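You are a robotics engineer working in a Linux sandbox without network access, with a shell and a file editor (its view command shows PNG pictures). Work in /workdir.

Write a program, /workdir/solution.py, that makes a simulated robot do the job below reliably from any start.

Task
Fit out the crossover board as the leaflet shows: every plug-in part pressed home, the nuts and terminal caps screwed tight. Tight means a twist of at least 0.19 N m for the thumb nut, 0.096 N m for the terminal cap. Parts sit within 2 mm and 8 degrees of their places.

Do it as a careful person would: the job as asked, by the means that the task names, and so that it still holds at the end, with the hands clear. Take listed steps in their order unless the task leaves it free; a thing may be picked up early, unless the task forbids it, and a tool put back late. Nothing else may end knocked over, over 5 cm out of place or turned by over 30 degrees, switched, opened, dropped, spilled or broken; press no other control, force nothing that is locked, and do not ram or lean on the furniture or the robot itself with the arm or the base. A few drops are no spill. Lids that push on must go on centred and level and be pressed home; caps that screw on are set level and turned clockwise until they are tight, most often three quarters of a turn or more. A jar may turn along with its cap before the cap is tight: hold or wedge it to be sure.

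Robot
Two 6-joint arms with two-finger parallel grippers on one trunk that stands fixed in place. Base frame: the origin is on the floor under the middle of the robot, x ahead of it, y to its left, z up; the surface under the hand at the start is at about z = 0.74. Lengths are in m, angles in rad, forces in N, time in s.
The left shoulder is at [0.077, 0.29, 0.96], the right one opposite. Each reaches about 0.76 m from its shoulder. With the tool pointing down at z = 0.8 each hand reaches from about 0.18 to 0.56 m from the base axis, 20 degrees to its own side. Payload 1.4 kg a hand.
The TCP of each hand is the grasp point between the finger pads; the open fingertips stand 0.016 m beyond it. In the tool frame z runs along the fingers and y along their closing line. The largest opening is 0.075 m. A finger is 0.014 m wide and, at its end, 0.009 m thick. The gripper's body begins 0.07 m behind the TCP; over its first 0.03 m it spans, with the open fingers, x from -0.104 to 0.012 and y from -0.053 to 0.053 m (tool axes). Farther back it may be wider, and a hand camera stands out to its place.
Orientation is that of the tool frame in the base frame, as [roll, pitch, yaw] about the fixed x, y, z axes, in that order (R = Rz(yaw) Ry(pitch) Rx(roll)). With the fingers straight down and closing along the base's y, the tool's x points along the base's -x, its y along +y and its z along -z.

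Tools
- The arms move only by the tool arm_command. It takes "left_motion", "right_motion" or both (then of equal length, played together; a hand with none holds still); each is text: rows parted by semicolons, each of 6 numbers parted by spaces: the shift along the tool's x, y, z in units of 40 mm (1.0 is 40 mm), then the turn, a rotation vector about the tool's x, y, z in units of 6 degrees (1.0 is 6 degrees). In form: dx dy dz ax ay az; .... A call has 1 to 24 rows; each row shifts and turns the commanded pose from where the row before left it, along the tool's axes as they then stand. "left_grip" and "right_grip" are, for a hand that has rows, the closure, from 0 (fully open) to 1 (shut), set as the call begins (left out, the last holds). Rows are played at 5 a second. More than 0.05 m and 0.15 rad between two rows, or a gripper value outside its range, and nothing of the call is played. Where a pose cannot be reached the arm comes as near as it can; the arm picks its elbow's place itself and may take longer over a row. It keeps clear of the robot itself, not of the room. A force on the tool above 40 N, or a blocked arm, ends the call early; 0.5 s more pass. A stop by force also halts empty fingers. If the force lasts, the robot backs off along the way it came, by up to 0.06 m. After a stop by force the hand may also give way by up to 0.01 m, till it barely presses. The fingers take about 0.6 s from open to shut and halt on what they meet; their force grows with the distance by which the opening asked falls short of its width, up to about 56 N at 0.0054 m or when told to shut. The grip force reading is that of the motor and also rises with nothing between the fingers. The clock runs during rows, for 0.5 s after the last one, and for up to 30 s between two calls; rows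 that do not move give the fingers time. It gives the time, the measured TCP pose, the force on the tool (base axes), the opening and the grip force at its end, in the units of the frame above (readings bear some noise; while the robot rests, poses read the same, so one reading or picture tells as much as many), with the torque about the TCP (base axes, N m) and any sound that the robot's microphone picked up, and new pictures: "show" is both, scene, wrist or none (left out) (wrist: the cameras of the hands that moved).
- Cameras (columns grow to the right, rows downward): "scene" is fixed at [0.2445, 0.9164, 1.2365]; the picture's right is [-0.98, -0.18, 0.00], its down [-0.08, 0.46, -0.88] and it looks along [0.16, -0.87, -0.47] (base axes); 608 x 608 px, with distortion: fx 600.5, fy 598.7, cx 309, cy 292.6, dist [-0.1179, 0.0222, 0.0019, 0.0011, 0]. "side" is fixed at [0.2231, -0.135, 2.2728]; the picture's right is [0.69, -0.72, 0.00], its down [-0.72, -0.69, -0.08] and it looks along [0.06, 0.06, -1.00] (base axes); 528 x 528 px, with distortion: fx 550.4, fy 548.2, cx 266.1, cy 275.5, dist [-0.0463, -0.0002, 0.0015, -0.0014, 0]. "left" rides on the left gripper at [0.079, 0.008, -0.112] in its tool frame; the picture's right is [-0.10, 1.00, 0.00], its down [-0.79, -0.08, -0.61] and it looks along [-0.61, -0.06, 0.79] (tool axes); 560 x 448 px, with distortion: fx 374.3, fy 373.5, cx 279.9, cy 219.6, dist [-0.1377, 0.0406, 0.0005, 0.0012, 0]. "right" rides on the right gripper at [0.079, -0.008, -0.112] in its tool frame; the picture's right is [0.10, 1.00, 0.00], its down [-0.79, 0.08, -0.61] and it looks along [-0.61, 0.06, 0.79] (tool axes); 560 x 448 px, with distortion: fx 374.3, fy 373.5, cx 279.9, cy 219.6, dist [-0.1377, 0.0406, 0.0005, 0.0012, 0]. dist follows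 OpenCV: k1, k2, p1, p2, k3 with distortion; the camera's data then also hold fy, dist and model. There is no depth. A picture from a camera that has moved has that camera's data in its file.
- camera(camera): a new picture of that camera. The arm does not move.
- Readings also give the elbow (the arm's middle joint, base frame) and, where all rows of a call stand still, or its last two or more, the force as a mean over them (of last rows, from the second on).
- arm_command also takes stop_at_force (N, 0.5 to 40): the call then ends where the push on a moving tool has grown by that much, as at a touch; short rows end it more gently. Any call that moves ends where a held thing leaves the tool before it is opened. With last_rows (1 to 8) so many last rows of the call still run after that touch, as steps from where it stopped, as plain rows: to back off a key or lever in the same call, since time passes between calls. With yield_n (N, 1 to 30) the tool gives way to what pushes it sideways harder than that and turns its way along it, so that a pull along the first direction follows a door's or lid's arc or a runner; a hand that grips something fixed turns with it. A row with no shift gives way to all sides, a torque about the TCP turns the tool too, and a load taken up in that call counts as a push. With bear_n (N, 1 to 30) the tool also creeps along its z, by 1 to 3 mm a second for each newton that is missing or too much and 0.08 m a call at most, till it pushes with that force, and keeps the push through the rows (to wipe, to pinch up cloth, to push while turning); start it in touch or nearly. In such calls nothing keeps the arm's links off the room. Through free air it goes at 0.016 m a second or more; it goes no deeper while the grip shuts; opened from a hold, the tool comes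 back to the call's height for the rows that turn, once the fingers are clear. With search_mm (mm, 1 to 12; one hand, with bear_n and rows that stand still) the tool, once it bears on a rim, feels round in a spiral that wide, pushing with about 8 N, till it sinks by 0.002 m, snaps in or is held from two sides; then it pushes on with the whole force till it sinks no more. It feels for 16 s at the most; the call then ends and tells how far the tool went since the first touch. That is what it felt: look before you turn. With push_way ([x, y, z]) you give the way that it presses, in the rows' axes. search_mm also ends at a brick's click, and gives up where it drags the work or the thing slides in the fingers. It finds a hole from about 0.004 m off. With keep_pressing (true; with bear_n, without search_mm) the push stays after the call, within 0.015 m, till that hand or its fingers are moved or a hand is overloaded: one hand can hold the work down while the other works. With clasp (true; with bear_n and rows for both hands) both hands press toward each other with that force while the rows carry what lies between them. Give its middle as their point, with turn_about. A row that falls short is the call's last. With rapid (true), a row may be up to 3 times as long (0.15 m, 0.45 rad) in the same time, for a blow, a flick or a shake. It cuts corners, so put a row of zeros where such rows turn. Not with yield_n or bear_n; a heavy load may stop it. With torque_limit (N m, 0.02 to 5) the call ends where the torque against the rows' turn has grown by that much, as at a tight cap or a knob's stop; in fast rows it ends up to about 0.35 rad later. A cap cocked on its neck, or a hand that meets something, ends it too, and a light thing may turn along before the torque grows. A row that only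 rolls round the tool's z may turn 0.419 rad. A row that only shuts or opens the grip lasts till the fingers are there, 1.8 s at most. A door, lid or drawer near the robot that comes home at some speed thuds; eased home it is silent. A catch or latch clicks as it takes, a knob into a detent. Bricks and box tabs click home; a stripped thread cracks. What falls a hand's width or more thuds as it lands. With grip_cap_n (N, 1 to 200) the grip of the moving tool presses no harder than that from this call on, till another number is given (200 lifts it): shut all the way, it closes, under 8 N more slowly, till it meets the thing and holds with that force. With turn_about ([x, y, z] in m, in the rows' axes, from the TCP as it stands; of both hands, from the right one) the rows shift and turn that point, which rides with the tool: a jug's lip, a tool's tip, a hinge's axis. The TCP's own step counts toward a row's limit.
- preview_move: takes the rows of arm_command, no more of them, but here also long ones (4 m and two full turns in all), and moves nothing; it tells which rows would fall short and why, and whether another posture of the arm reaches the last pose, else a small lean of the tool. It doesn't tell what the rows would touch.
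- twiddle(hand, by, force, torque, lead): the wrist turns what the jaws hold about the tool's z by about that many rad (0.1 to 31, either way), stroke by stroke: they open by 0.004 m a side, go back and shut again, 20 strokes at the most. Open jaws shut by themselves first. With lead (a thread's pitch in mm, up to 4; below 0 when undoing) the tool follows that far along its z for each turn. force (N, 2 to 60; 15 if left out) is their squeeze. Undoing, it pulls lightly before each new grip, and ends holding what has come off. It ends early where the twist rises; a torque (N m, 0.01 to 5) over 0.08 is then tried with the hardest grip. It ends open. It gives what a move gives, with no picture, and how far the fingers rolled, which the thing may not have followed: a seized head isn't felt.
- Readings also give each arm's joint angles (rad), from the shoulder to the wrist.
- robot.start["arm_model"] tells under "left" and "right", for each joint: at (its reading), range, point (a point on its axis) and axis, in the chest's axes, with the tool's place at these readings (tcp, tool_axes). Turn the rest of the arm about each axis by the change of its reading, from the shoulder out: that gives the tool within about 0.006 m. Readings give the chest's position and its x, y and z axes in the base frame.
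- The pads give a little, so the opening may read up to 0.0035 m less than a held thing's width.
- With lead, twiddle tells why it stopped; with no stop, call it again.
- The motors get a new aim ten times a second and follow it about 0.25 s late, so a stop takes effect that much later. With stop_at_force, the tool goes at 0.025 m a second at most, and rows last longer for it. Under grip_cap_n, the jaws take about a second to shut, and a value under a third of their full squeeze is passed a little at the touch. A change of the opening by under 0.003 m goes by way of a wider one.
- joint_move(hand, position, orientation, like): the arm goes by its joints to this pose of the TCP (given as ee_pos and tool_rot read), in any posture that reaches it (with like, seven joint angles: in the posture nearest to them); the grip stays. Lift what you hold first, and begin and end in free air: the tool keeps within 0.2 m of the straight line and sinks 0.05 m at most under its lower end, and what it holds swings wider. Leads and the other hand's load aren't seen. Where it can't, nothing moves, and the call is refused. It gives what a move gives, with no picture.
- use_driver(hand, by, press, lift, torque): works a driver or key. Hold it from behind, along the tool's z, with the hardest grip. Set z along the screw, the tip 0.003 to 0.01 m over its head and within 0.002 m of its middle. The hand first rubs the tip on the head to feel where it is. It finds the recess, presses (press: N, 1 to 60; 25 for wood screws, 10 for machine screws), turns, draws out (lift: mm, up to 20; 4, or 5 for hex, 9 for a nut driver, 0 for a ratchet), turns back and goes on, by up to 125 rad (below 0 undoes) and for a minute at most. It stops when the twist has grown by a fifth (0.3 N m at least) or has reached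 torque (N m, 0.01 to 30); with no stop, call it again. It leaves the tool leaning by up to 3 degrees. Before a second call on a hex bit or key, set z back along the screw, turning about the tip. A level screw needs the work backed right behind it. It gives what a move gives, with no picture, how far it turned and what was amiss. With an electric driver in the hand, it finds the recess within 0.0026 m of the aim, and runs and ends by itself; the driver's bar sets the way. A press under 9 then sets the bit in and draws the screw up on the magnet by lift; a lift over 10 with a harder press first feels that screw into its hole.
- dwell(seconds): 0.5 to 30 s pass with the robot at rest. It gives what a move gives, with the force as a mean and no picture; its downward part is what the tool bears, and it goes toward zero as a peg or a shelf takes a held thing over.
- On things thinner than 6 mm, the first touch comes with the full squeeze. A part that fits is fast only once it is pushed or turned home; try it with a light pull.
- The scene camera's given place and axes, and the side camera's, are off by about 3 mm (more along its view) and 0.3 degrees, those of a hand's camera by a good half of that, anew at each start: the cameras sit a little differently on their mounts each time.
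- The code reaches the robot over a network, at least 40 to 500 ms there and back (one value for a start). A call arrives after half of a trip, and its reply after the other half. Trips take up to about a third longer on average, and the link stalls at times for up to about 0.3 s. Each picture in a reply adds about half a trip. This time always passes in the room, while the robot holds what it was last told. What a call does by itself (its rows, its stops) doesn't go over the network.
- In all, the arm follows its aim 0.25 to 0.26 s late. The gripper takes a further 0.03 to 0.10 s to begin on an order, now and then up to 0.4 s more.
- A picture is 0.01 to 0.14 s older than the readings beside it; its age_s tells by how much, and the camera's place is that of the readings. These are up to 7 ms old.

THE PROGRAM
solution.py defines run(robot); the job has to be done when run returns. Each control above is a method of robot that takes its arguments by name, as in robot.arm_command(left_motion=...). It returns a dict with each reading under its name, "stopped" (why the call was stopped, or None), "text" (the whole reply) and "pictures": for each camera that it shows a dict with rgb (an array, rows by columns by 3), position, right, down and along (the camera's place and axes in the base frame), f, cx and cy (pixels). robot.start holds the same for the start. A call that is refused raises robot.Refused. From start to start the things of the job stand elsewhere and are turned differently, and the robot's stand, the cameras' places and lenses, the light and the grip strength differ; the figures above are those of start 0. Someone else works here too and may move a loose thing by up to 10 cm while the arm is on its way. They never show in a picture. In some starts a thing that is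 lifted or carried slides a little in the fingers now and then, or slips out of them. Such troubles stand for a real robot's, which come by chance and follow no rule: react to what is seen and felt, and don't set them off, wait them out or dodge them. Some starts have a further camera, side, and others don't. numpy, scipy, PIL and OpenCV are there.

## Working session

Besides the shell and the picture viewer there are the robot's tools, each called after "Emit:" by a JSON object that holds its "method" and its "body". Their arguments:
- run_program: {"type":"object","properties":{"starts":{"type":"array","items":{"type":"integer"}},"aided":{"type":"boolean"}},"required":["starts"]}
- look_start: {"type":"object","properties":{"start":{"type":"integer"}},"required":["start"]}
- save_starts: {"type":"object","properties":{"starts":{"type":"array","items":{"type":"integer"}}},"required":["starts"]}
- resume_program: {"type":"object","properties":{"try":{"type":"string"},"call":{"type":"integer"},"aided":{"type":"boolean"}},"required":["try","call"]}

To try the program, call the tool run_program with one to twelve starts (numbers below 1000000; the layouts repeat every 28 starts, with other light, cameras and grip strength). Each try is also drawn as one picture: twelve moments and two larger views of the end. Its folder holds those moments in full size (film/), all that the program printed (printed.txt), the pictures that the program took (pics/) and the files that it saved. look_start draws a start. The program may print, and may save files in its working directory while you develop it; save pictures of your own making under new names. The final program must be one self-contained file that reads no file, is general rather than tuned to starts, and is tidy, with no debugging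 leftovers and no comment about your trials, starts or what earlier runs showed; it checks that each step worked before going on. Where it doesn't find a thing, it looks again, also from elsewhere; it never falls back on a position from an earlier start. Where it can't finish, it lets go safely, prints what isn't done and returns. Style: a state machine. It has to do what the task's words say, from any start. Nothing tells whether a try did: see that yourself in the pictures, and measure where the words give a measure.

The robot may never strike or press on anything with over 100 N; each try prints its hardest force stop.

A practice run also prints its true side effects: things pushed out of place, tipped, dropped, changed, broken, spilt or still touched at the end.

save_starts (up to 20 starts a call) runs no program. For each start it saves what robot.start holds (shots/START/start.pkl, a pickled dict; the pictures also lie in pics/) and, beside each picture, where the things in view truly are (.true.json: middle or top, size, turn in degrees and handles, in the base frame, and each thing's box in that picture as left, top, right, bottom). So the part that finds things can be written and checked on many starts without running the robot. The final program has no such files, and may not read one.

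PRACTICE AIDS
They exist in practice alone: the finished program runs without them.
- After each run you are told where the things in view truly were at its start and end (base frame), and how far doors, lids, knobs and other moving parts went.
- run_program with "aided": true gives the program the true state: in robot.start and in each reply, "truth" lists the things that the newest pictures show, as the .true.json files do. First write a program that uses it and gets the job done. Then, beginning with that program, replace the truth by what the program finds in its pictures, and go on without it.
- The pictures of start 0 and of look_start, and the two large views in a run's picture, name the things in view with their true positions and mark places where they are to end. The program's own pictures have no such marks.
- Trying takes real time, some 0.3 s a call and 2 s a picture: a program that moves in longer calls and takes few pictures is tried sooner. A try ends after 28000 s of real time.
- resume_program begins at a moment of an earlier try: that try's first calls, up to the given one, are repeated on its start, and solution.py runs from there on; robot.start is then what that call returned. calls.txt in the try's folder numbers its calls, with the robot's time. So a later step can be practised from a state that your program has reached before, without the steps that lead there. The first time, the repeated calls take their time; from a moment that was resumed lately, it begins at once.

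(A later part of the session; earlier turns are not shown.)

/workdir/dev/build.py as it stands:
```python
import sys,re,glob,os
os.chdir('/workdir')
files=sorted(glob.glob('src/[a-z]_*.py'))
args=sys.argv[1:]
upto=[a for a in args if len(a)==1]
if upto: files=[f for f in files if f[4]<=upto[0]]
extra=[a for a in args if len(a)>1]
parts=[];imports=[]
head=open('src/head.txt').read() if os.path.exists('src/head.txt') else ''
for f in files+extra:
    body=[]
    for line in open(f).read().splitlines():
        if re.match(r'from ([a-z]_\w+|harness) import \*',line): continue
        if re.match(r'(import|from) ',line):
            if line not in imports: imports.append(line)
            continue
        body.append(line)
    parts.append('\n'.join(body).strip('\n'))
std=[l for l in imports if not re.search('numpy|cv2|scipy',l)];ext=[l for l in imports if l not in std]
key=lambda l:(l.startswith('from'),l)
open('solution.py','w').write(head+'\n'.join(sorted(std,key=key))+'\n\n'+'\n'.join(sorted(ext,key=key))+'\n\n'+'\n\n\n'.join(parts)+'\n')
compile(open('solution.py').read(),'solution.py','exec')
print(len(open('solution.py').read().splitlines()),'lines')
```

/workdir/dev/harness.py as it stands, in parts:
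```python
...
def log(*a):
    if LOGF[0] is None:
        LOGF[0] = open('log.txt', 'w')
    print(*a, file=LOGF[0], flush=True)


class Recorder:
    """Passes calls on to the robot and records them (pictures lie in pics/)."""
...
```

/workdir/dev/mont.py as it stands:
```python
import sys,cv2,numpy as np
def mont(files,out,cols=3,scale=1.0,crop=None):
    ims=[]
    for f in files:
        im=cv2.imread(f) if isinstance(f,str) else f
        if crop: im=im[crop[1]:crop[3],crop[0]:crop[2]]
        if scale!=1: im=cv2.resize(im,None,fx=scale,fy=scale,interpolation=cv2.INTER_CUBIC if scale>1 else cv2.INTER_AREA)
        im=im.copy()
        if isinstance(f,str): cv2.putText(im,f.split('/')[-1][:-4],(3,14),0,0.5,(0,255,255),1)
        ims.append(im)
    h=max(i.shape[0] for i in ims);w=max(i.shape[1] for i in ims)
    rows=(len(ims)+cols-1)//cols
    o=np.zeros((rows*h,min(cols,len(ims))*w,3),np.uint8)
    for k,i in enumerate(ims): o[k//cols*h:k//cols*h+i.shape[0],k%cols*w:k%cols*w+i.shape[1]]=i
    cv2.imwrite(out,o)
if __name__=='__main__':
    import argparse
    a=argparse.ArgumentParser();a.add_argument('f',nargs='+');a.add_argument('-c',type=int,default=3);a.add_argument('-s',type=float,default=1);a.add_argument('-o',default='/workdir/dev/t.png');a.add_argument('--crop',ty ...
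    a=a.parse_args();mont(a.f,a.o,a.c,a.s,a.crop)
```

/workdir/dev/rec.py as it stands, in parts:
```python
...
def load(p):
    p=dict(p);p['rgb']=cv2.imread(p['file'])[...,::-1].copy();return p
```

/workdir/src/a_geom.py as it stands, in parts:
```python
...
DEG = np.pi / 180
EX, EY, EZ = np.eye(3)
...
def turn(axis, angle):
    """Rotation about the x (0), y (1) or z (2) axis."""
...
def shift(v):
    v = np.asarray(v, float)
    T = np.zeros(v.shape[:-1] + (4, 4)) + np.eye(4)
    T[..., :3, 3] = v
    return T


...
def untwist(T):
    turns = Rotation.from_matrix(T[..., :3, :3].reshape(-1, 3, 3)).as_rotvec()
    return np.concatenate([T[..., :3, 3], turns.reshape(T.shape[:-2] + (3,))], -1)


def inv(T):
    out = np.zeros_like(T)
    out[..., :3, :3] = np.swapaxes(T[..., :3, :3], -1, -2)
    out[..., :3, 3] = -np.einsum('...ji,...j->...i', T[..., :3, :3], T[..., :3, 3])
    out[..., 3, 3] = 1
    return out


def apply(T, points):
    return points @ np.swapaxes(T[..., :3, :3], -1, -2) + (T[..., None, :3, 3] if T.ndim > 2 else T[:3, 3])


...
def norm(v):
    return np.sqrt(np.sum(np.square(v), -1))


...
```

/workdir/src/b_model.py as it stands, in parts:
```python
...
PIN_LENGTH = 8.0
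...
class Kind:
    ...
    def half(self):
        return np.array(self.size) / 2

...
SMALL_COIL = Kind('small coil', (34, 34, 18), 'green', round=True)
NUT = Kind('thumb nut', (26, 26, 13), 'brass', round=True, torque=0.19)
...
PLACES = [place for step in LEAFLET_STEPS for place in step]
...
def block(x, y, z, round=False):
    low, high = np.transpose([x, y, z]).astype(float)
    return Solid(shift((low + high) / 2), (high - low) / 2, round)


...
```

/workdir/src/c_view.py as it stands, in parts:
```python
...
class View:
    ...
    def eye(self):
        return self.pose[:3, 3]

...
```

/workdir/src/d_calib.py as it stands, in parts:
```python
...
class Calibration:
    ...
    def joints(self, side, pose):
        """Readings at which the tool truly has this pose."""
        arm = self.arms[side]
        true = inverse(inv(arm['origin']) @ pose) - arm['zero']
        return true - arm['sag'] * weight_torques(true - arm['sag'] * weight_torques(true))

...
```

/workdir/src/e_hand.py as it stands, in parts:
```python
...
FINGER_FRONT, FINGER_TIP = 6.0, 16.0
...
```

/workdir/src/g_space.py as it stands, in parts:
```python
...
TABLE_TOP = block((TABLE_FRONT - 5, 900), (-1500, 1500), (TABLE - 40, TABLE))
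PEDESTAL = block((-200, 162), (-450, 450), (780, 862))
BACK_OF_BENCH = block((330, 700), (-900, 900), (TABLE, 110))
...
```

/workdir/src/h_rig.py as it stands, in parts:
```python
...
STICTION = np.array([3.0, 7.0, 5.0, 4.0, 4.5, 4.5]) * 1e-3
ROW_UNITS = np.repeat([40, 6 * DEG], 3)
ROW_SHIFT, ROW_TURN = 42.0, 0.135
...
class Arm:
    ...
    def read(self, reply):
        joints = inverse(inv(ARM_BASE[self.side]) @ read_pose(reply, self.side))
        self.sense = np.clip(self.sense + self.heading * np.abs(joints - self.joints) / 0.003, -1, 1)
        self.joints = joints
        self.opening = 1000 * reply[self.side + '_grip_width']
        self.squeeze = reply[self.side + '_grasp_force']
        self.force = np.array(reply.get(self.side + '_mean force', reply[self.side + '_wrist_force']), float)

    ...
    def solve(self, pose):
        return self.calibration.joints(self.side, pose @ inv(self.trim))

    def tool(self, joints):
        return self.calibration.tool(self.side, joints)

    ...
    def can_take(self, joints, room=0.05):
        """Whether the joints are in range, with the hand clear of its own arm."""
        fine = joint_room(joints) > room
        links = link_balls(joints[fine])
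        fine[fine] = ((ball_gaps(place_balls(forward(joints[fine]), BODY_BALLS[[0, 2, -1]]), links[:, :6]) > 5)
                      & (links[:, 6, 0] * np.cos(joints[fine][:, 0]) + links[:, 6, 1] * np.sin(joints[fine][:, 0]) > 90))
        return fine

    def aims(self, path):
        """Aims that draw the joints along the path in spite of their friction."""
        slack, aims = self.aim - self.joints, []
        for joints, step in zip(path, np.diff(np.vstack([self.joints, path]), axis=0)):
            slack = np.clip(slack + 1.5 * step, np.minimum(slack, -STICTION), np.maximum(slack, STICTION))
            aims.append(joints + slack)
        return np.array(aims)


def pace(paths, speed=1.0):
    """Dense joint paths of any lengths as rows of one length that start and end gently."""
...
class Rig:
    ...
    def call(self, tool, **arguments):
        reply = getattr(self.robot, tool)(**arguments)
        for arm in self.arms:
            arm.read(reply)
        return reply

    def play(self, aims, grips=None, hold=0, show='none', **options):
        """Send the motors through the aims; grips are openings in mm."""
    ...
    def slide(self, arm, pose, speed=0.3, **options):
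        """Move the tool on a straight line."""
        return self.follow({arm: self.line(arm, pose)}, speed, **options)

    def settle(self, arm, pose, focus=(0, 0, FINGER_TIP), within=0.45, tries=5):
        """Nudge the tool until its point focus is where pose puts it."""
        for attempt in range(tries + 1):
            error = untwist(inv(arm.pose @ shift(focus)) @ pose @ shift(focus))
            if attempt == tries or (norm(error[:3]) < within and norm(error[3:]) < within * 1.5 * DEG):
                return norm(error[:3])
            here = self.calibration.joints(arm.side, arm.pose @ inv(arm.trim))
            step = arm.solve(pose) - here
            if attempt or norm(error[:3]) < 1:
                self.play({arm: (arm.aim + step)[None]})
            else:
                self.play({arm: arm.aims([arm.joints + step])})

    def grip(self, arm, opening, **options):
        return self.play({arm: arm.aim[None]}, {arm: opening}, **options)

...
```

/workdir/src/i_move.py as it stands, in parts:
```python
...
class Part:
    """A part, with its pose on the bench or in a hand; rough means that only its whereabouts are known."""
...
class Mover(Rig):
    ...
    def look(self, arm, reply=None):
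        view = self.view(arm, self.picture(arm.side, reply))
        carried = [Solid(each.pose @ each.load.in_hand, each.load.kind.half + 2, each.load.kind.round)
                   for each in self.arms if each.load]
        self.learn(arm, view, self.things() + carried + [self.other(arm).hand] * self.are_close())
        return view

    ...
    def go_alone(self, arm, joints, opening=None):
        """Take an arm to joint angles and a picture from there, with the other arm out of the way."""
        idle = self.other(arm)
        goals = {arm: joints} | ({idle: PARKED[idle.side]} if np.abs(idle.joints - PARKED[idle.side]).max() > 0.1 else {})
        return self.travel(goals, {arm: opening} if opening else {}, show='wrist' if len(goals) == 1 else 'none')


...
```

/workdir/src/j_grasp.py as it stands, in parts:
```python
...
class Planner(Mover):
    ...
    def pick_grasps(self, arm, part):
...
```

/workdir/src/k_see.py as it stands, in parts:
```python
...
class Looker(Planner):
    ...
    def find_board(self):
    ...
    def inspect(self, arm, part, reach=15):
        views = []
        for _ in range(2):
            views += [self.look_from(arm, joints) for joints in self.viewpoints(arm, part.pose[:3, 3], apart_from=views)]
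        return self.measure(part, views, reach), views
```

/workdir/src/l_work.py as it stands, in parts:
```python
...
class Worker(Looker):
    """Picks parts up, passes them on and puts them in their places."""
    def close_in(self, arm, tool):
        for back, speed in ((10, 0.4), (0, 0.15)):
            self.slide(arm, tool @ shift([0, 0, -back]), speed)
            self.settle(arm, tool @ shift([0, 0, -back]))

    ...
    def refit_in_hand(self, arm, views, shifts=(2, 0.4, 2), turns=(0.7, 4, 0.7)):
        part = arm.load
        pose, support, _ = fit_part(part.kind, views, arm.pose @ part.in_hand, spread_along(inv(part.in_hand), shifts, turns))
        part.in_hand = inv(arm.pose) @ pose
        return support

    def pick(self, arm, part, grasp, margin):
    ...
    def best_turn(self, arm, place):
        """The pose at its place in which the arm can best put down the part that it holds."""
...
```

View /workdir/dev/t.png

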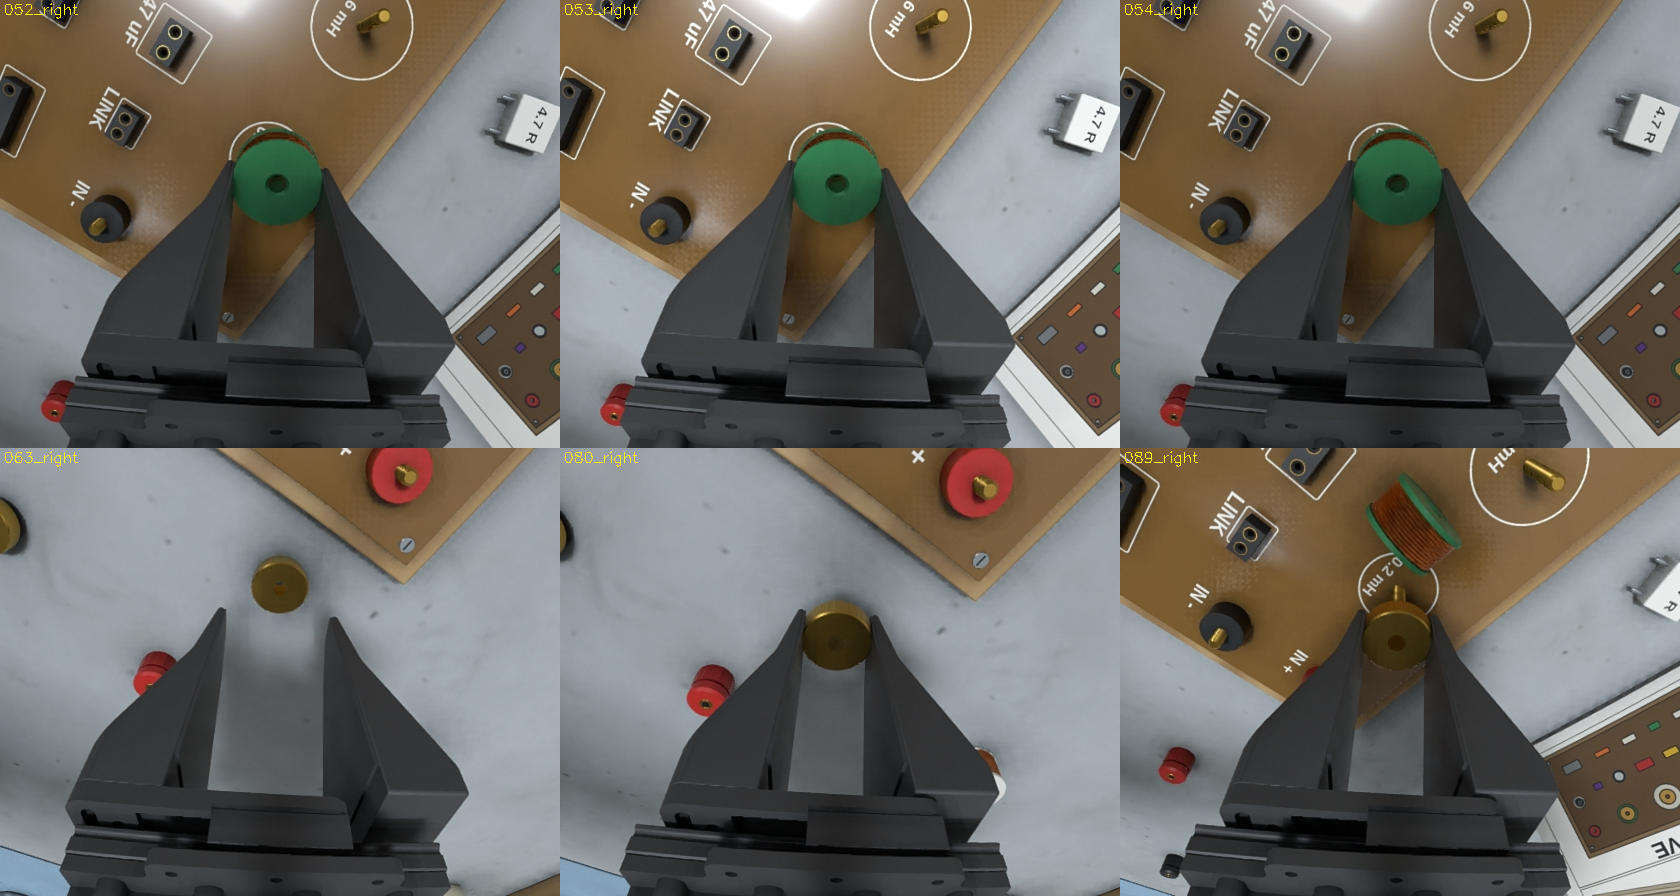

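```bash
cd /workdir; python - <<'E'
import re
s=open('src/h_rig.py').read()
old=s[s.index("    def settle(self"):s.index("    def grip(self")]
new='''    def settle(self, arm, pose, focus=(0, 0, FINGER_TIP), within=1.0, tries=3):
        """Nudge the tool until its point focus is where pose puts it; returns the miss that is left."""
        focus = np.asarray(focus, float)
        for attempt in range(tries + 1):
            miss = apply(pose, focus) - apply(arm.pose, focus)
            if attempt == tries or not within < norm(miss) < 6:
                return miss
            self.play({arm: (arm.aim + arm.solve(shift(0.8 * miss) @ arm.pose) - arm.solve(arm.pose))[None]}, hold=1)

'''
s=s.replace(old,new)
s=s.replace('''ROW_UNITS =''','''STIFFNESS = np.array([80, 80, 80, 10, 10, 10.0])
ROW_UNITS =''',1)
s=s.replace('''    def aims(self, path):''','''    def strain(self, joints, point, force, torque=(0, 0, 0)):
        """How far beyond the joints the motors have to aim for a force (N) at a point of the tool, and a torque (N m)."""
        poses = self.tool(joints[..., None, :] + 1e-4 * np.vstack([np.zeros(6), np.eye(6)])) @ shift(point)
        moves = untwist(inv(poses[..., :1, :, :]) @ poses[..., 1:, :, :]) / 1e-4
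        axes = np.swapaxes(poses[..., 0, :3, :3], -1, -2)
        wrench = np.concatenate([axes @ np.multiply(force, 1e-3)[..., None], axes @ np.asarray(torque, float)[..., None]], -2)
        return (moves @ wrench)[..., 0] / STIFFNESS

    def wrench(self, point):
        """The force (N) and the torque (N m) about a point of the tool with which the motors press, friction included."""
        basis = np.eye(6)
        strains = self.strain(np.tile(self.joints, (6, 1)), point, basis[:, :3], basis[:, 3:])
        return np.linalg.lstsq(strains.T, self.aim - self.joints, rcond=None)[0]

    def aims(self, path):''')
open('src/h_rig.py','w').write(s)
s=open('src/g_space.py').read()
s=s.replace("block((-200, 162), (-450, 450), (780, 862))","block((-200, 182), (-465, 465), (770, 870))")
open('src/g_space.py','w').write(s)
s=open('src/l_work.py').read()
s=s.replace('''            self.slide(arm, tool @ shift([0, 0, -back]), speed)
''','''            self.slide(arm, tool @ shift([0, 0, -back]), speed, hold=1)
''')
open('src/l_work.py','w').write(s)
E
cat > dev/aid.py <<'E'
from harness import *
KINDS = {p.kind.name: p.kind for p in PLACES}
def truths(m, reply):
    T = reply['truth']; T = T['things'] if isinstance(T, dict) else T
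    return [(KINDS[t['name']], apply(m.calibration.arms['base'], 1000 * np.array(t['centre'])), t) for t in T if t['name'] in KINDS]
def true_near(m, reply, kind, p):
    c = [t for t in truths(m, reply) if t[0] is kind]
    if not c: return None
    t = min(c, key=lambda t: norm(t[1] - p))[2]
    return t['centre'], t['yaw'], t['tilt'], t['foot_top_z']
def show(T): v = untwist(T); return np.r_[v[:3], v[3:] / DEG]
def tell(robot, m, tag, arm, ref=None, focus=None):
    r = robot.last
    held = arm.load.in_hand if arm.load else np.eye(4)
    if focus is not None: held = focus
    log(f'  #{robot.count} t{r["clock"]:.0f} {tag}', show(inv(ref) @ arm.pose @ held) if ref is not None else (arm.pose @ held)[:3, 3], 'F', arm.force.round(1), 'T', np.array(r.get(arm.side + '_wrist_torque', 0)), 'W', arm.wrench(held[:3, 3]), 'op', round(arm.opening, 1), arm.squeeze, r.get('stopped') or '')
def extra(r): return ' | '.join(l for l in r['text'].splitlines() if not l.startswith(('left_', 'right_', 'clock', 'chest', 'truth')))[:400]
def trace(robot, m):
    settle = m.settle
    def settle2(arm, pose, *a, **k):
        n = robot.count; e0 = show(inv(pose) @ arm.pose); e = settle(arm, pose, *a, **k); log(f'  #{robot.count} settle', robot.count - n, e0, '->', e); return e
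    m.settle = settle2
E
cat > dev/exp5.py <<'E'
def hover(robot, m, arm, part, place, off=(0, 0, 0)):
    pose = m.best_turn(arm, place); lift = place.mouth - place.z + 3 + PIN_LENGTH * bool(part.kind.pitch)
    m.go_alone(arm, arm.solve(shift([0, 0, lift + 14]) @ pose @ inv(part.in_hand)))
    reply = m.slide(arm, shift([0, 0, lift + 6]) @ pose @ inv(part.in_hand), hold=1, show='wrist'); v = m.look(arm, reply); h0 = part.in_hand
    log('inhand', m.refit_in_hand(arm, [v]), show(inv(h0) @ part.in_hand), 'trim', show(arm.trim))
    goal = shift([off[0], off[1], lift]) @ pose @ inv(part.in_hand)
    m.slide(arm, goal, hold=1); m.settle(arm, goal, apply(part.in_hand, -part.kind.half[2] * EZ), 0.7)
    tell(robot, m, 'hover', arm, pose)
    return pose, lift
def search(robot, m, arm, pose, bear, mm):
    way = -arm.pose[2, :3]
    r = m.call('arm_command', **{arm.side + '_motion': ';'.join(['0 0 0 0 0 0'] * 5)}, bear_n=bear, search_mm=mm, push_way=[float(v) for v in way], show='wrist')
    log(extra(r)); tell(robot, m, 'searched', arm, pose); return r
def run(robot):
    robot = Recorder(robot); m = Worker(robot); t0 = time.process_time(); trace(robot, m)
    try:
        m.find_board(); L, R = m.arms
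        m.parts = [Part(k, shift(c), True) for k, c, t in truths(m, robot.start)]
        for kind, place in ((SMALL_COIL, PLACES[2]), (NUT, PLACES[5])):
            part = min([p for p in m.parts if p.kind is kind], key=lambda p: norm(p.pose[:3, 3])); arm = R
            log(kind.name, 'inspect', m.inspect(arm, part, 21)[0], part.pose[:3, 3])
            part.pose = shift(part.pose[:3, 3])
            picks, margin = m.pick_grasps(arm, part); log(len(picks), show(picks.poses[0]), margin[0])
            log('pick', m.pick(arm, part, picks.poses[0], margin[0]), show(picks.poses[0] @ part.in_hand)); tell(robot, m, 'lifted', arm)
            pose, lift = hover(robot, m, arm, part, place, (2.5, 0) if kind is not NUT else (0, 0))
            if kind is NUT:
                G = inv(part.in_hand); angles = np.arange(-180, 180.1, 5) * DEG
                ok = arm.can_take(arm.solve(pose @ turn(2, angles) @ G), 0.06); i = j = len(angles) // 2
                while i > 0 and ok[i - 1]: i -= 1
                while j < len(ok) - 1 and ok[j + 1]: j += 1
                lo, hi = angles[i], min(angles[j], angles[i] + 150 * DEG); log('range', angles[i] / DEG, angles[j] / DEG)
                lo, hi = max(angles[i], -75 * DEG), min(angles[j], 75 * DEG); point = part.in_hand[:3, 3]
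                def swing(a, b, z, push, speed=0.8, **o):
                    path = arm.solve(shift([0, 0, z]) @ pose @ turn(2, np.linspace(a, b, 20)) @ G)
                    rows = pace({arm: path}, speed)[arm]
                    sl = np.sign(np.gradient(np.vstack([path[:1], rows]), axis=0))[1:] * STICTION
                    return m.play({arm: rows + sl + arm.strain(rows, point, [0, 0, -push])}, **o)
                swing(0, hi, lift, 0, hold=1); tell(robot, m, 'wound', arm, pose)
                q = arm.solve(shift([0, 0, lift - 3]) @ pose @ turn(2, hi) @ G)
                for F in (0.5, 1.5, 3):
                    r = m.play({arm: (q + arm.strain(q, point, [0, 0, -F]))[None]}, hold=2, show='wrist'); tell(robot, m, f'press {F}', arm, pose); log(true_near(m, r, NUT, pose[:3, 3]))
                for k in range(14):
                    z = (inv(pose) @ arm.pose @ part.in_hand)[2, 3]
                    r = swing(hi, lo, z, 2.0, hold=1, torque_limit=0.15, show='wrist', grip_cap_n=15); tell(robot, m, f'stroke {k}', arm, pose); log(true_near(m, r, NUT, pose[:3, 3]), extra(r))
                    if r['stopped']: break
                    z = (inv(pose) @ arm.pose @ part.in_hand)[2, 3]
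                    m.play({arm: arm.solve(shift([0, 0, z]) @ pose @ turn(2, lo) @ G)[None]}, {arm: 36}, hold=1)
                    swing(lo, hi, z, 0, hold=1); tell(robot, m, 'back', arm, pose)
                    m.grip(arm, 0, grip_cap_n=15); tell(robot, m, 'shut', arm, pose)
                break
            r = search(robot, m, arm, pose, 5, 5); log(true_near(m, r, kind, pose[:3, 3]))
            q = arm.joints; arm.aim = q.copy()
            r = m.play({arm: arm.aim[None]}, hold=2, show='wrist'); tell(robot, m, 'still', arm, pose)
            m.grip(arm, min(arm.opening + 14, 75), hold=1); tell(robot, m, 'opened', arm, pose); arm.load = None; part.in_hand = None; part.pose = pose; part.place = place
            goal = shift([0, 0, 45]) @ arm.pose
            r = m.slide(arm, goal, show='wrist', hold=1); tell(robot, m, 'raised', arm, goal); log(true_near(m, r, kind, pose[:3, 3]))
    except Exception:
        log(traceback.format_exc())
E
python dev/build.py l dev/harness.py dev/aid.py dev/exp5.py; python - <<'E'
import json
for n in range(28):
    t=json.load(open(f'/workdir/shots/{n}/pics/000_scene.true.json'))['things']
    print(n,[(x['name'][:5],x['centre'][:2]) for x in t if x['name'] in('small coil','thumb nut')])
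E
```

```text
1857 lines
0 [('small', [0.274, 0.015]), ('thumb', [0.522, -0.435]), ('thumb', [0.33, -0.271]), ('thumb', [0.457, -0.222])]
1 [('small', [0.587, -0.143]), ('thumb', [0.364, -0.187]), ('thumb', [0.36, -0.417]), ('thumb', [0.483, -0.212])]
2 [('small', [0.502, -0.419]), ('thumb', [0.456, -0.353]), ('thumb', [0.386, -0.506]), ('thumb', [0.577, -0.204])]
3 [('small', [0.44, -0.32]), ('thumb', [0.539, -0.014]), ('thumb', [0.446, -0.224]), ('thumb', [0.374, -0.271])]
4 [('small', [0.516, -0.502]), ('thumb', [0.327, -0.08]), ('thumb', [0.414, -0.279]), ('thumb', [0.348, -0.421])]
5 [('small', [0.51, -0.399]), ('thumb', [0.362, -0.359]), ('thumb', [0.498, -0.297]), ('thumb', [0.588, -0.265])]
6 [('small', [0.706, -0.35]), ('thumb', [0.361, -0.275]), ('thumb', [0.535, -0.312]), ('thumb', [0.388, -0.53])]
7 [('small', [0.375, 0.022]), ('thumb', [0.464, -0.424]), ('thumb', [0.619, -0.018]), ('thumb', [0.456, -0.153])]
8 [('small', [0.595, -0.045]), ('thumb', [0.547, -0.243]), ('thumb', [0.633, -0.283]), ('thumb', [0.566, -0.476])]
9 [('small', [0.534, -0.208]), ('thumb', [0.313, -0.104]), ('thumb', [0.298, -0.4]), ('thumb', [0.518, 0.113])]
10 [('small', [0.288, -0.145]), ('thumb', [0.444, -0.12]), ('thumb', [0.323, -0.074]), ('thumb', [0.51, 0.078])]
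11 [('small', [0.526, -0.393]), ('thumb', [0.633, -0.235]), ('thumb', [0.425, -0.205]), ('thumb', [0.37, -0.262])]
12 [('small', [0.538, -0.033]), ('thumb', [0.477, -0.338]), ('thumb', [0.526, -0.197]), ('thumb', [0.259, -0.28])]
13 [('small', [0.275, -0.052]), ('thumb', [0.557, -0.077]), ('thumb', [0.471, -0.216]), ('thumb', [0.338, -0.203])]
14 [('small', [0.32, -0.183]), ('thumb', [0.396, -0.241]), ('thumb', [0.287, -0.312]), ('thumb', [0.233, -0.094])]
15 [('small', [0.566, -0.333]), ('thumb', [0.554, 0.029]), ('thumb', [0.326, -0.282]), ('thumb', [0.33, -0.407])]
16 [('small', [0.403, -0.181]), ('thumb', [0.61, 0.069]), ('thumb', [0.501, -0.165]), ('thumb', [0.576, 0.019])]
17 [('small', [0.587, -0.304]), ('thumb', [0.598, -0.237]), ('thumb', [0.397, -0.288]), ('thumb', [0.348, -0.424])]
18 [('small', [0.419, -0.118]), ('thumb', [0.549, -0.303]), ('thumb', [0.442, -0.252]), ('thumb', [0.582, -0.103])]
19 [('small', [0.393, -0.234]), ('thumb', [0.435, -0.172]), ('thumb', [0.526, -0.242]), ('thumb', [0.57, -0.336])]
20 [('small', [0.69, -0.2]), ('thumb', [0.382, -0.106]), ('thumb', [0.516, -0.135]), ('thumb', [0.592, -0.023])]
21 [('small', [0.402, -0.457]), ('thumb', [0.264, -0.16]), ('thumb', [0.411, -0.532]), ('thumb', [0.527, -0.235])]
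22 [('small', [0.419, -0.276]), ('thumb', [0.322, -0.276]), ('thumb', [0.327, -0.491]), ('thumb', [0.395, -0.483])]
23 [('small', [0.222, 0.164]), ('thumb', [0.549, -0.293]), ('thumb', [0.255, -0.36]), ('thumb', [0.226, -0.281])]
24 [('small', [0.542, -0.217]), ('thumb', [0.273, -0.138]), ('thumb', [0.442, -0.423]), ('thumb', [0.309, -0.237])]
25 [('small', [0.449, -0.236]), ('thumb', [0.311, -0.254]), ('thumb', [0.357, -0.173]), ('thumb', [0.275, 0.001])]
26 [('small', [0.385, -0.378]), ('thumb', [0.321, -0.382]), ('thumb', [0.47, -0.136]), ('thumb', [0.451, -0.44])]
27 [('small', [0.428, -0.228]), ('thumb', [0.566, -0.296]), ('thumb', [0.606, -0.065]), ('thumb', [0.567, -0.144])]
```

Emit:
{"method": "run_program", "body": {"starts": [25], "aided": true}}

```text
start 25: the program ran to its end; ended at 213 s after 102 calls; force stops 0; side effects: none; picture: runs/010_start25/film.png
truly, at the start (base frame, m): large coil middle [0.496, -0.132, 0.753], turned 136.0 degrees; medium coil middle [0.412, -0.341, 0.751], turned -138.0 degrees; small coil middle [0.449, -0.236, 0.749], turned -111.0 degrees; film capacitor middle [0.514, 0.387, 0.748], turned 136.0 degrees; box capacitor middle [0.278, 0.104, 0.746], turned -112.0 degrees; film capacitor middle [0.268, 0.174, 0.748], turned 37.0 degrees; can capacitor middle [0.418, 0.562, 0.751], turned -114.0 degrees; cement resistor middle [0.299, 0.268, 0.746], turned 98.0 degrees; power resistor middle [0.289, 0.398, 0.746], turned 12.0 degrees; cement resistor middle [0.557, 0.218, 0.746], turned 110.0 degrees; tweeter fuse middle [0.558, 0.292, 0.745], turned -15.0 degrees; link plug middle [0.548, 0.054, 0.746], turned -114.0 degrees; load plug middle [0.524, 0.499, 0.749], turned -154.0 degrees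; thumb nut middle [0.311, -0.254, 0.746], turned -12.0 degrees; thumb nut middle [0.357, -0.173, 0.746], turned 37.0 degrees; thumb nut middle [0.275, 0.001, 0.746], turned -12.0 degrees
truly, at the end (base frame, m): large coil middle [0.496, -0.132, 0.753], turned 136.0 degrees; medium coil middle [0.412, -0.341, 0.751], turned -138.0 degrees; small coil middle [0.446, 0.041, 0.772], turned -109.0 degrees; film capacitor middle [0.514, 0.387, 0.748], turned 136.0 degrees; box capacitor middle [0.278, 0.104, 0.746], turned -112.0 degrees; film capacitor middle [0.268, 0.174, 0.748], turned 37.0 degrees; can capacitor middle [0.418, 0.562, 0.751], turned -114.0 degrees; cement resistor middle [0.299, 0.268, 0.746], turned 98.0 degrees; power resistor middle [0.289, 0.398, 0.746], turned 12.0 degrees; cement resistor middle [0.557, 0.218, 0.746], turned 110.0 degrees; tweeter fuse middle [0.558, 0.292, 0.745], turned -15.0 degrees; link plug middle [0.548, 0.054, 0.746], turned -114.0 degrees; load plug middle [0.524, 0.499, 0.749], turned -154.0 degrees; thumb nut middle [0.311, -0.254, 0.746], turned -12.0 degrees; thumb nut middle [0.357, -0.173, 0.746], turned 37.0 degrees; thumb nut middle [0.432, 0.064, 0.762], turned 166.0 degrees
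```

```bash
cd /workdir; cat runs/010_start25/log.txt | cut -c1-330; ls runs/010_start25/pics/*.png | tail -32 | xargs -n1 basename | tr '\n' ' '
```

```text
small coil inspect 0.7846316776012089 [  48.14 -308.15   -7.23]
330 [   0.      0.      8.67  127.28 -127.28   -0.  ] 7.0
  #21 settle 3 [ 0.53  2.43  0.77 -0.43  0.21 -0.27] -> [-0.89 -0.62  0.21]
  #25 settle 3 [ 0.28  1.63 -0.06 -0.36 -0.03  0.03] -> [ 1.33 -0.05 -0.25]
pick (np.float64(0.7805062130938762), np.float64(0.7693456276169985)) [ 0.06  0.24 -1.26  2.21 -0.39  0.15]
  #27 t48 lifted [  48.49 -305.94   21.43] F [ 2.   1.  -2.1] T [0.01 0.   0.01] W [ 4.32  1.13  2.07 -0.19  1.15 -0.21] op 32.1 56.8 
inhand 0.7493877670242893 [-0.07  0.42 -0.12 -0.33 -0.13  0.01] trim [-2.02 -0.22 -0.03  0.09  0.03 -0.08]
  #33 settle 3 [-1.25 -0.46 -1.9   0.01  0.06 -0.45] -> [-0.4   0.01 -0.16]
  #33 t57 hover [ 1.76 -2.3  31.16 -0.05  0.06  0.33] F [-0.4 -1.3 -0.9] T [ 0.   -0.01 -0.01] W [14.69 13.15  2.17 -3.22  3.77 -1.02] op 32.1 56.7 
right joints allow a turn about the tool's z of: [0.698, -0.175] | the right tool went since the first touch: [-0.0003, 0.0006, 0.0001]
  #34 t74 searched [ 3.55 -2.26 24.56 -1.83 -0.32  0.07] F [-1.1 -0.3  5.6] T [-0.05  0.06 -0.01] W [31.21 27.06  6.85 -6.62  8.43 -2.29] op 32.1 56.9 
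([0.461, 0.014, 0.793], -58.0, 4, [0.782, 0.804])
  #35 t76 still [ 3.64 -2.18 24.47 -1.71 -0.39  0.08] F [-2.7 -1.4  6.6] T [-0.07  0.09 -0.01] W [ 1.37  1.5   0.21 -0.38  0.35 -0.13] op 32.1 57.1 
  #36 t77 opened [ 2.55 -2.14 25.37 -1.94 -0.15  0.06] F [-0.4 -0.5  0.1] T [-0.02 -0.03 -0.03] W [ 2.5   2.27  0.03 -0.53  0.61 -0.19] op 46.0 0.0 
  #37 t79 raised [-2.41 -2.08 22.95  0.12 -1.71 -0.35] F [ 5.8  5.2 -0.7] T [-0.02 -0.01  0.01] W [20.6  22.63 13.05 -5.52  5.79 -1.75] op 46.0 0.0 
([0.467, 0.009, 0.773], -110.0, 90, [0.749, 0.797])
thumb nut inspect 0.6047758517324513 [-125.41  -69.47   -9.35]
52 [   2.     -0.     11.33   -0.   -170.     -0.  ] 7.0
  #44 settle 3 [ 0.13 -3.28  1.34  0.37  0.18  0.37] -> [ 0.81 -0.24  0.92]
  #45 settle 0 [ 0.76  1.52 -7.98 -0.16  0.53 -0.07] -> [-0.49 -1.57 -8.02]
pick (np.float64(0.6801487219882225), np.float64(0.715965343216229)) [  0.33  -0.17 -10.59  -0.41  -2.57   0.01]
  #47 t96 lifted [-125.04  -70.7    14.13] F [-2.  -3.  -0.1] T [ 0.04 -0.02  0.03] W [ 1.6   2.29  3.16 -0.61  0.25  0.24] op 23.9 57.4 
inhand 0.5791116367682322 [-0.11  0.05  0.05 -0.03 -3.72 -0.02] trim [ 0.16 -0.02 -0.09  0.04  0.01  0.03]
  #53 settle 3 [ 0.03  1.41 -0.05 -0.12 -0.17  0.16] -> [ 0.79 -1.07  0.11]
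  #53 t104 hover [-1.28 -0.16 12.89  0.14  0.41 -0.22] F [-0.8 -0.2  1.8] T [-0.01 -0.03  0.  ] W [-14.44  -7.65  -2.47   2.06  -3.44  -1.82] op 23.9 57.4 
range -20.0 14.999999999999998
  #54 t106 wound [ 0.69  2.02 13.79  0.39  0.13 14.79] F [5.2 2.  1.7] T [-0.07  0.03 -0.01] W [-7.46 -3.17 -1.7   0.84 -1.67 -0.81] op 23.9 56.7 
  #55 t107 press 0.5 [ 0.9   1.5  13.14  0.17  0.18 14.69] F [-1.4 -1.2  1. ] T [ 0.01  0.04 -0.02] W [-119.63  -57.96  -19.51   15.55  -27.79  -14.62] op 23.9 57.3 
([0.456, 0.015, 0.796], -58.0, 6, [0.788, 0.804])
  #56 t108 press 1.5 [ 1.23  1.8  13.18  0.58  0.12 14.77] F [2.9 1.2 3.4] T [-0.07 -0.02  0.02] W [49.55 24.6   5.2  -6.54 11.64  6.13] op 23.9 56.8 
([0.456, 0.015, 0.796], -58.0, 6, [0.788, 0.804])
  #57 t110 press 3 [ 1.29  1.4  12.47  0.38 -0.02 14.86] F [ 0.4 -0.   4.1] T [-0.03 -0.01 -0.01] W [ 5.69  3.26 -2.7  -0.8   1.39  0.73] op 23.9 57.4 
([0.456, 0.015, 0.796], -58.0, 6, [0.788, 0.804])
  #58 t112 stroke 0 [  1.85   3.1   12.68   0.51   0.18 -20.17] F [1.2 0.7 1.7] T [0.02 0.02 0.  ] W [-8.46 -2.97 -1.67  0.73 -1.98 -1.04] op 24.7 17.3 
([0.459, 0.015, 0.796], -93.0, 5, [0.788, 0.803]) right joints allow a turn about the tool's z of: [0.0, -4.014]
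  #60 t116 back [ 1.75  1.17 10.68  0.15 -0.07 14.87] F [-4.5 -3.1  0.6] T [ 0.   -0.04 -0.02] W [ 6.93  4.01  1.13 -1.08  1.68  0.94] op 35.2 0.1 
  #61 t118 shut [ 1.75  0.82 11.49  0.2  -0.07 14.91] F [ 0.  -0.  -0.3] T [ 0.   -0.02 -0.01] W [55.24 27.66  7.99 -7.36 12.96  6.79] op 0.0 0.0 
  #62 t120 stroke 1 [  3.61  -5.24   0.34  -0.92  -0.77 -20.09] F [ 2.3  0.7 -0.1] T [0.01 0.04 0.02] W [ 1.88  2.    1.99 -0.78  0.55  0.21] op 0.0 0.1 
([0.432, 0.063, 0.762], 165.0, 180, [0.756, 0.769]) right joints allow a turn about the tool's z of: [0.0, -4.014]
  #64 t124 back [ 1.39  2.66  1.48  0.91 -0.08 14.65] F [-3.1 -2.3  0.6] T [ 0.06  0.   -0.03] W [122.74  60.34  13.76 -15.99  29.17  15.16] op 36.4 0.1 
  #65 t126 shut [ 1.22  0.72 -2.01  0.24  0.06 14.89] F [-0.6 -0.5  0.6] T [0.03 0.03 0.  ] W [61.1  30.4   7.04 -8.04 14.48  7.56] op 0.0 44.3 
  #66 t129 stroke 2 [  3.74   0.21  -3.65  -0.15  -0.21 -20.17] F [2.1 0.2 2.9] T [-0.06  0.06 -0.02] W [-10.07  -3.15  -1.39   0.89  -2.44  -1.27] op 0.0 43.8 
([0.432, 0.063, 0.762], 165.0, 180, [0.756, 0.769]) right joints allow a turn about the tool's z of: [0.0, -4.014]
  #68 t132 back [ 1.38  1.18 -4.41  0.42 -0.04 14.67] F [ 4.   1.6 -0.1] T [ 0.01  0.06 -0.06] W [ 89.1   43.98   9.04 -11.55  21.21  11.01] op 36.3 0.2 
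  #69 t134 shut [ 1.47  0.95 -6.5   0.29  0.12 14.82] F [1.9 0.8 0.1] T [-0.06  0.03  0.  ] W [60.38 30.1   6.46 -7.94 14.36  7.51] op 5.3 17.9 
  #70 t137 stroke 3 [  1.12   0.14  -7.24   0.4    0.1  -19.45] F [1.2 0.2 1.7] T [ 0.02 -0.05  0.01] W [-2.48  0.04 -0.96 -0.08 -0.54 -0.43] op 5.5 18.7 
([0.432, 0.063, 0.762], 165.0, 180, [0.756, 0.769]) right joints allow a turn about the tool's z of: [0.0, -4.014]
  #72 t140 back [ 1.35  1.03 -8.09  0.38  0.25 14.79] F [-3.4 -3.7 -0.1] T [ 0.03 -0.02  0.02] W [62.62 31.22  5.85 -8.18 14.91  7.83] op 36.4 0.0 
  #73 t143 shut [  0.84  -0.01 -13.2   -0.15   0.12  14.72] F [-1.1 -0.5 -0.1] T [-0.05  0.11 -0.02] W [34.26 17.13  4.17 -4.58  8.15  4.32] op 5.4 16.8 
  #74 t147 stroke 4 [  0.17   0.66 -13.95   0.27  -0.06 -19.82] F [1.8 0.5 2.5] T [-0.09  0.15  0.07] W [-4.19 -1.68 -1.05  0.33 -0.99 -0.56] op 5.4 17.9 
([0.432, 0.063, 0.762], 166.0, 180, [0.756, 0.769]) right joints allow a turn about the tool's z of: [0.0, -4.014]
  #76 t150 back [  1.06   1.02 -14.68   0.38   0.25  14.44] F [-2.5 -2.3  0.7] T [ 0.03 -0.02 -0.01] W [ 87.54  43.11   6.66 -11.22  20.95  10.98] op 36.3 0.0 
  #77 t154 shut [  0.75   0.31 -19.21   0.04  -0.09  14.27] F [ 2.2  1.1 -0.1] T [-0.25  0.22  0.03] W [ 94.63  46.36   7.46 -12.09  22.74  11.75] op 5.8 18.1 
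  #78 t156 stroke 5 [  0.22   0.61 -19.83   0.2   -0.16 -20.2 ] F [2.4 0.3 2.7] T [-0.28  0.19  0.07] W [-1.79 -0.88 -1.1   0.12 -0.41 -0.19] op 5.4 19.3 
([0.432, 0.064, 0.762], 166.0, 180, [0.756, 0.769]) right joints allow a turn about the tool's z of: [0.0, -4.014]
  #80 t160 back [  0.55   0.57 -20.71   0.2   -0.07  14.57] F [ 1.8  0.8 -0.5] T [0.06 0.02 0.  ] W [70.48 34.66  4.31 -8.94 16.98  8.75] op 35.8 0.0 
  #81 t163 shut [  0.64   0.42 -25.     0.04  -0.09  14.15] F [ 1.3  0.9 -0.2] T [-0.28  0.26  0.  ] W [ 90.45  44.24   5.91 -11.47  21.84  11.27] op 5.7 17.8 
  #82 t166 stroke 6 [  0.92   0.81 -25.92   0.22  -0.4  -20.5 ] F [3.2 1.7 2.2] T [-0.29  0.26  0.08] W [-0.3  -0.37 -1.09 -0.01 -0.02  0.04] op 5.8 18.4 
([0.432, 0.064, 0.762], 166.0, 180, [0.756, 0.769]) right joints allow a turn about the tool's z of: [0.0, -4.014]
  #84 t169 back [ -0.71   0.43 -26.4    0.4    0.07  14.73] F [-2.7 -2.1  1.3] T [ 0.04 -0.02 -0.01] W [ 89.96  44.05   4.2  -11.33  21.73  11.18] op 35.9 0.1 
  #85 t172 shut [  0.06   0.58 -26.41   0.17  -0.19  14.12] F [1.2 0.5 0.8] T [-0.36  0.28  0.05] W [ 95.61  46.7    4.4  -11.97  23.15  11.87] op 5.5 18.2 
  #86 t175 stroke 7 [ -0.01   1.04 -26.9    0.39  -0.08 -20.65] F [1.8 0.6 2.3] T [-0.21  0.3   0.06] W [ 4.85  1.98 -1.01 -0.71  1.26  0.71] op 5.6 16.4 
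([0.432, 0.064, 0.762], 166.0, 180, [0.756, 0.769]) right joints allow a turn about the tool's z of: [0.0, -4.014]
  #88 t179 back [ -0.68  -0.17 -26.9    0.01   0.19  14.55] F [ 2.4  1.8 -0.4] T [-0.02  0.01 -0.04] W [57.41 28.11  2.38 -7.2  13.83  7.2 ] op 35.5 0.0 
  #89 t182 shut [ -0.44   0.37 -27.91   0.2   -0.01  14.62] F [1.5 1.2 0.9] T [-0.37  0.11  0.07] W [69.4  33.95  3.11 -8.72 16.79  8.63] op 5.6 17.7 
  #90 t185 stroke 8 [ -0.76   1.94 -28.31   0.4   -0.02 -20.54] F [2.8 2.8 1.7] T [-0.3   0.36  0.1 ] W [-0.06 -0.64 -0.89 -0.06  0.04  0.1 ] op 6.0 18.8 
([0.432, 0.064, 0.762], 166.0, 180, [0.756, 0.769]) right joints allow a turn about the tool's z of: [0.0, -4.014]
  #92 t188 back [ -3.21  -1.12 -28.2   -0.02   0.42  14.9 ] F [-7.  -3.8  0.7] T [-0.02 -0.03 -0.03] W [62.92 30.64  2.42 -7.86 15.1   7.9 ] op 36.1 0.1 
  #93 t191 shut [ -2.04   0.   -28.2    0.01   0.19  14.24] F [-0.7 -0.1  0.9] T [-0.22  0.28  0.04] W [77.69 37.76  3.07 -9.68 18.74  9.8 ] op 5.3 17.2 
  #94 t195 stroke 9 [ -0.31   1.58 -28.42   0.73  -0.31 -20.24] F [0.7 1.1 1.7] T [-0.31  0.35  0.07] W [ 5.18  1.9  -1.13 -0.67  1.38  0.69] op 6.0 17.5 
([0.432, 0.064, 0.762], 166.0, 180, [0.756, 0.769]) right joints allow a turn about the tool's z of: [0.0, -4.014]
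  #96 t198 back [ -0.53  -0.84 -28.26   0.25   0.46  14.59] F [-6.4 -3.2  1.8] T [ 0.01 -0.01 -0.02] W [107.21  52.5    4.22 -13.41  25.84  13.48] op 36.2 0.1 
  #97 t201 shut [ -1.06   0.06 -27.99   0.15   0.33  14.74] F [-2.  -1.   1.1] T [-0.34  0.16  0.05] W [54.12 26.53  2.02 -6.81 13.03  6.8 ] op 5.3 18.7 
  #98 t203 stroke 10 [ -0.02   1.53 -28.21   0.74  -0.26 -20.24] F [3.8 2.8 2.8] T [-0.44  0.43  0.16] W [ 5.65  2.33 -1.1  -0.77  1.5   0.75] op 5.8 17.2 
([0.432, 0.064, 0.762], 166.0, 180, [0.756, 0.769]) right joints allow a turn about the tool's z of: [0.0, -4.014]
  #100 t207 back [ -3.9   -0.59 -28.     0.24   0.51  14.86] F [-2.3 -0.8  2. ] T [-0.03  0.03  0.01] W [ 85.99  41.89   3.47 -10.77  20.68  10.85] op 35.9 0.1 
  #101 t210 shut [ -2.03  -0.16 -28.08  -0.04   0.59  14.57] F [-2.8 -1.   1. ] T [-0.18  0.27  0.02] W [37.6  18.44  1.41 -4.77  9.    4.83] op 5.4 17.2 
  #102 t212 stroke 11 [ -1.07   2.08 -27.97   0.58  -0.52 -19.93] F [-0.2  0.2 -1.9] T [-0.08  0.51  0.04] W [-1.63 -1.73 -1.25  0.41 -0.39 -0.2 ] op 5.9 18.9 stopped in row 8 (right hand): the torque grew by the amount asked; the commanded pose is now the measured one
([0.432, 0.064, 0.762], 166.0, 180, [0.756, 0.769]) right joints allow a turn about the tool's z of: [0.0, -4.014] | stopped in row 8 (right hand): the torque grew by the amount asked; the commanded pose is now the measured one
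017_right.png 018_right.png 020_right.png 021_right.png 023_right.png 035_right.png 036_right.png 038_right.png 044_right.png 046_right.png 048_right.png 049_right.png 051_right.png 052_right.png 061_right.png 062_right.png 064_right.png 071_right.png 072_right.png 073_right.png 074_right.png 080_right.png 085_right.png 090_right.png 095_right.png 100_right.png 105_right.png 110_right.png 115_right.png 119_right.png 124_right.png 129_right.png 
```

View /workdir/runs/010_start25/film.png

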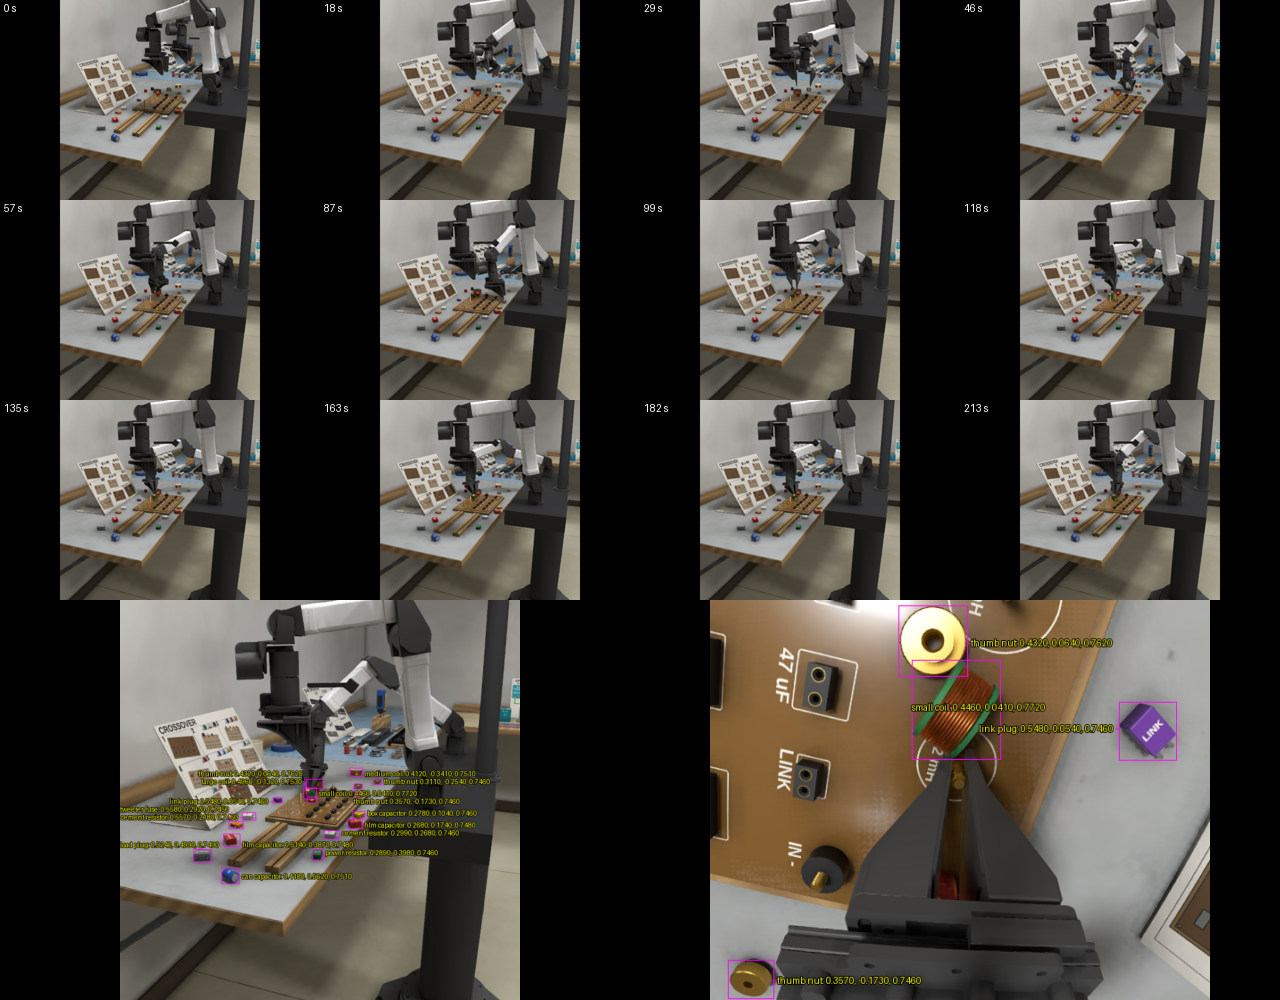

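```bash
cd /workdir; ls runs/010_start25/film; P=runs/010_start25/pics; python - <<'E'
import sys;sys.path.insert(0,'dev')
from mont import mont
import glob,cv2
f=sorted(glob.glob('runs/010_start25/film/*'))
im=cv2.imread(f[5]);print(im.shape)
P='runs/010_start25/pics/'
mont([im,P+'049_right.png',P+'051_right.png',P+'052_right.png',P+'061_right.png',P+'073_right.png'],'dev/t.png',3)
E
sed -n 40,50p runs/010_start25/calls.txt | cut -c1-300
```

```text
00_0s.png
01_18s.png
02_29s.png
03_46s.png
04_57s.png
05_87s.png
06_99s.png
07_118s.png
08_135s.png
09_163s.png
10_182s.png
11_213s.png
(400, 640, 3)
40 87.4 s arm_command
41 88.9 s arm_command
42 89.9 s arm_command
43 90.9 s arm_command
44 91.9 s arm_command
45 93.2 s arm_command
46 94.4 s arm_command
47 95.8 s arm_command
48 98.8 s arm_command
49 100.0 s arm_command
50 101.5 s arm_command
```

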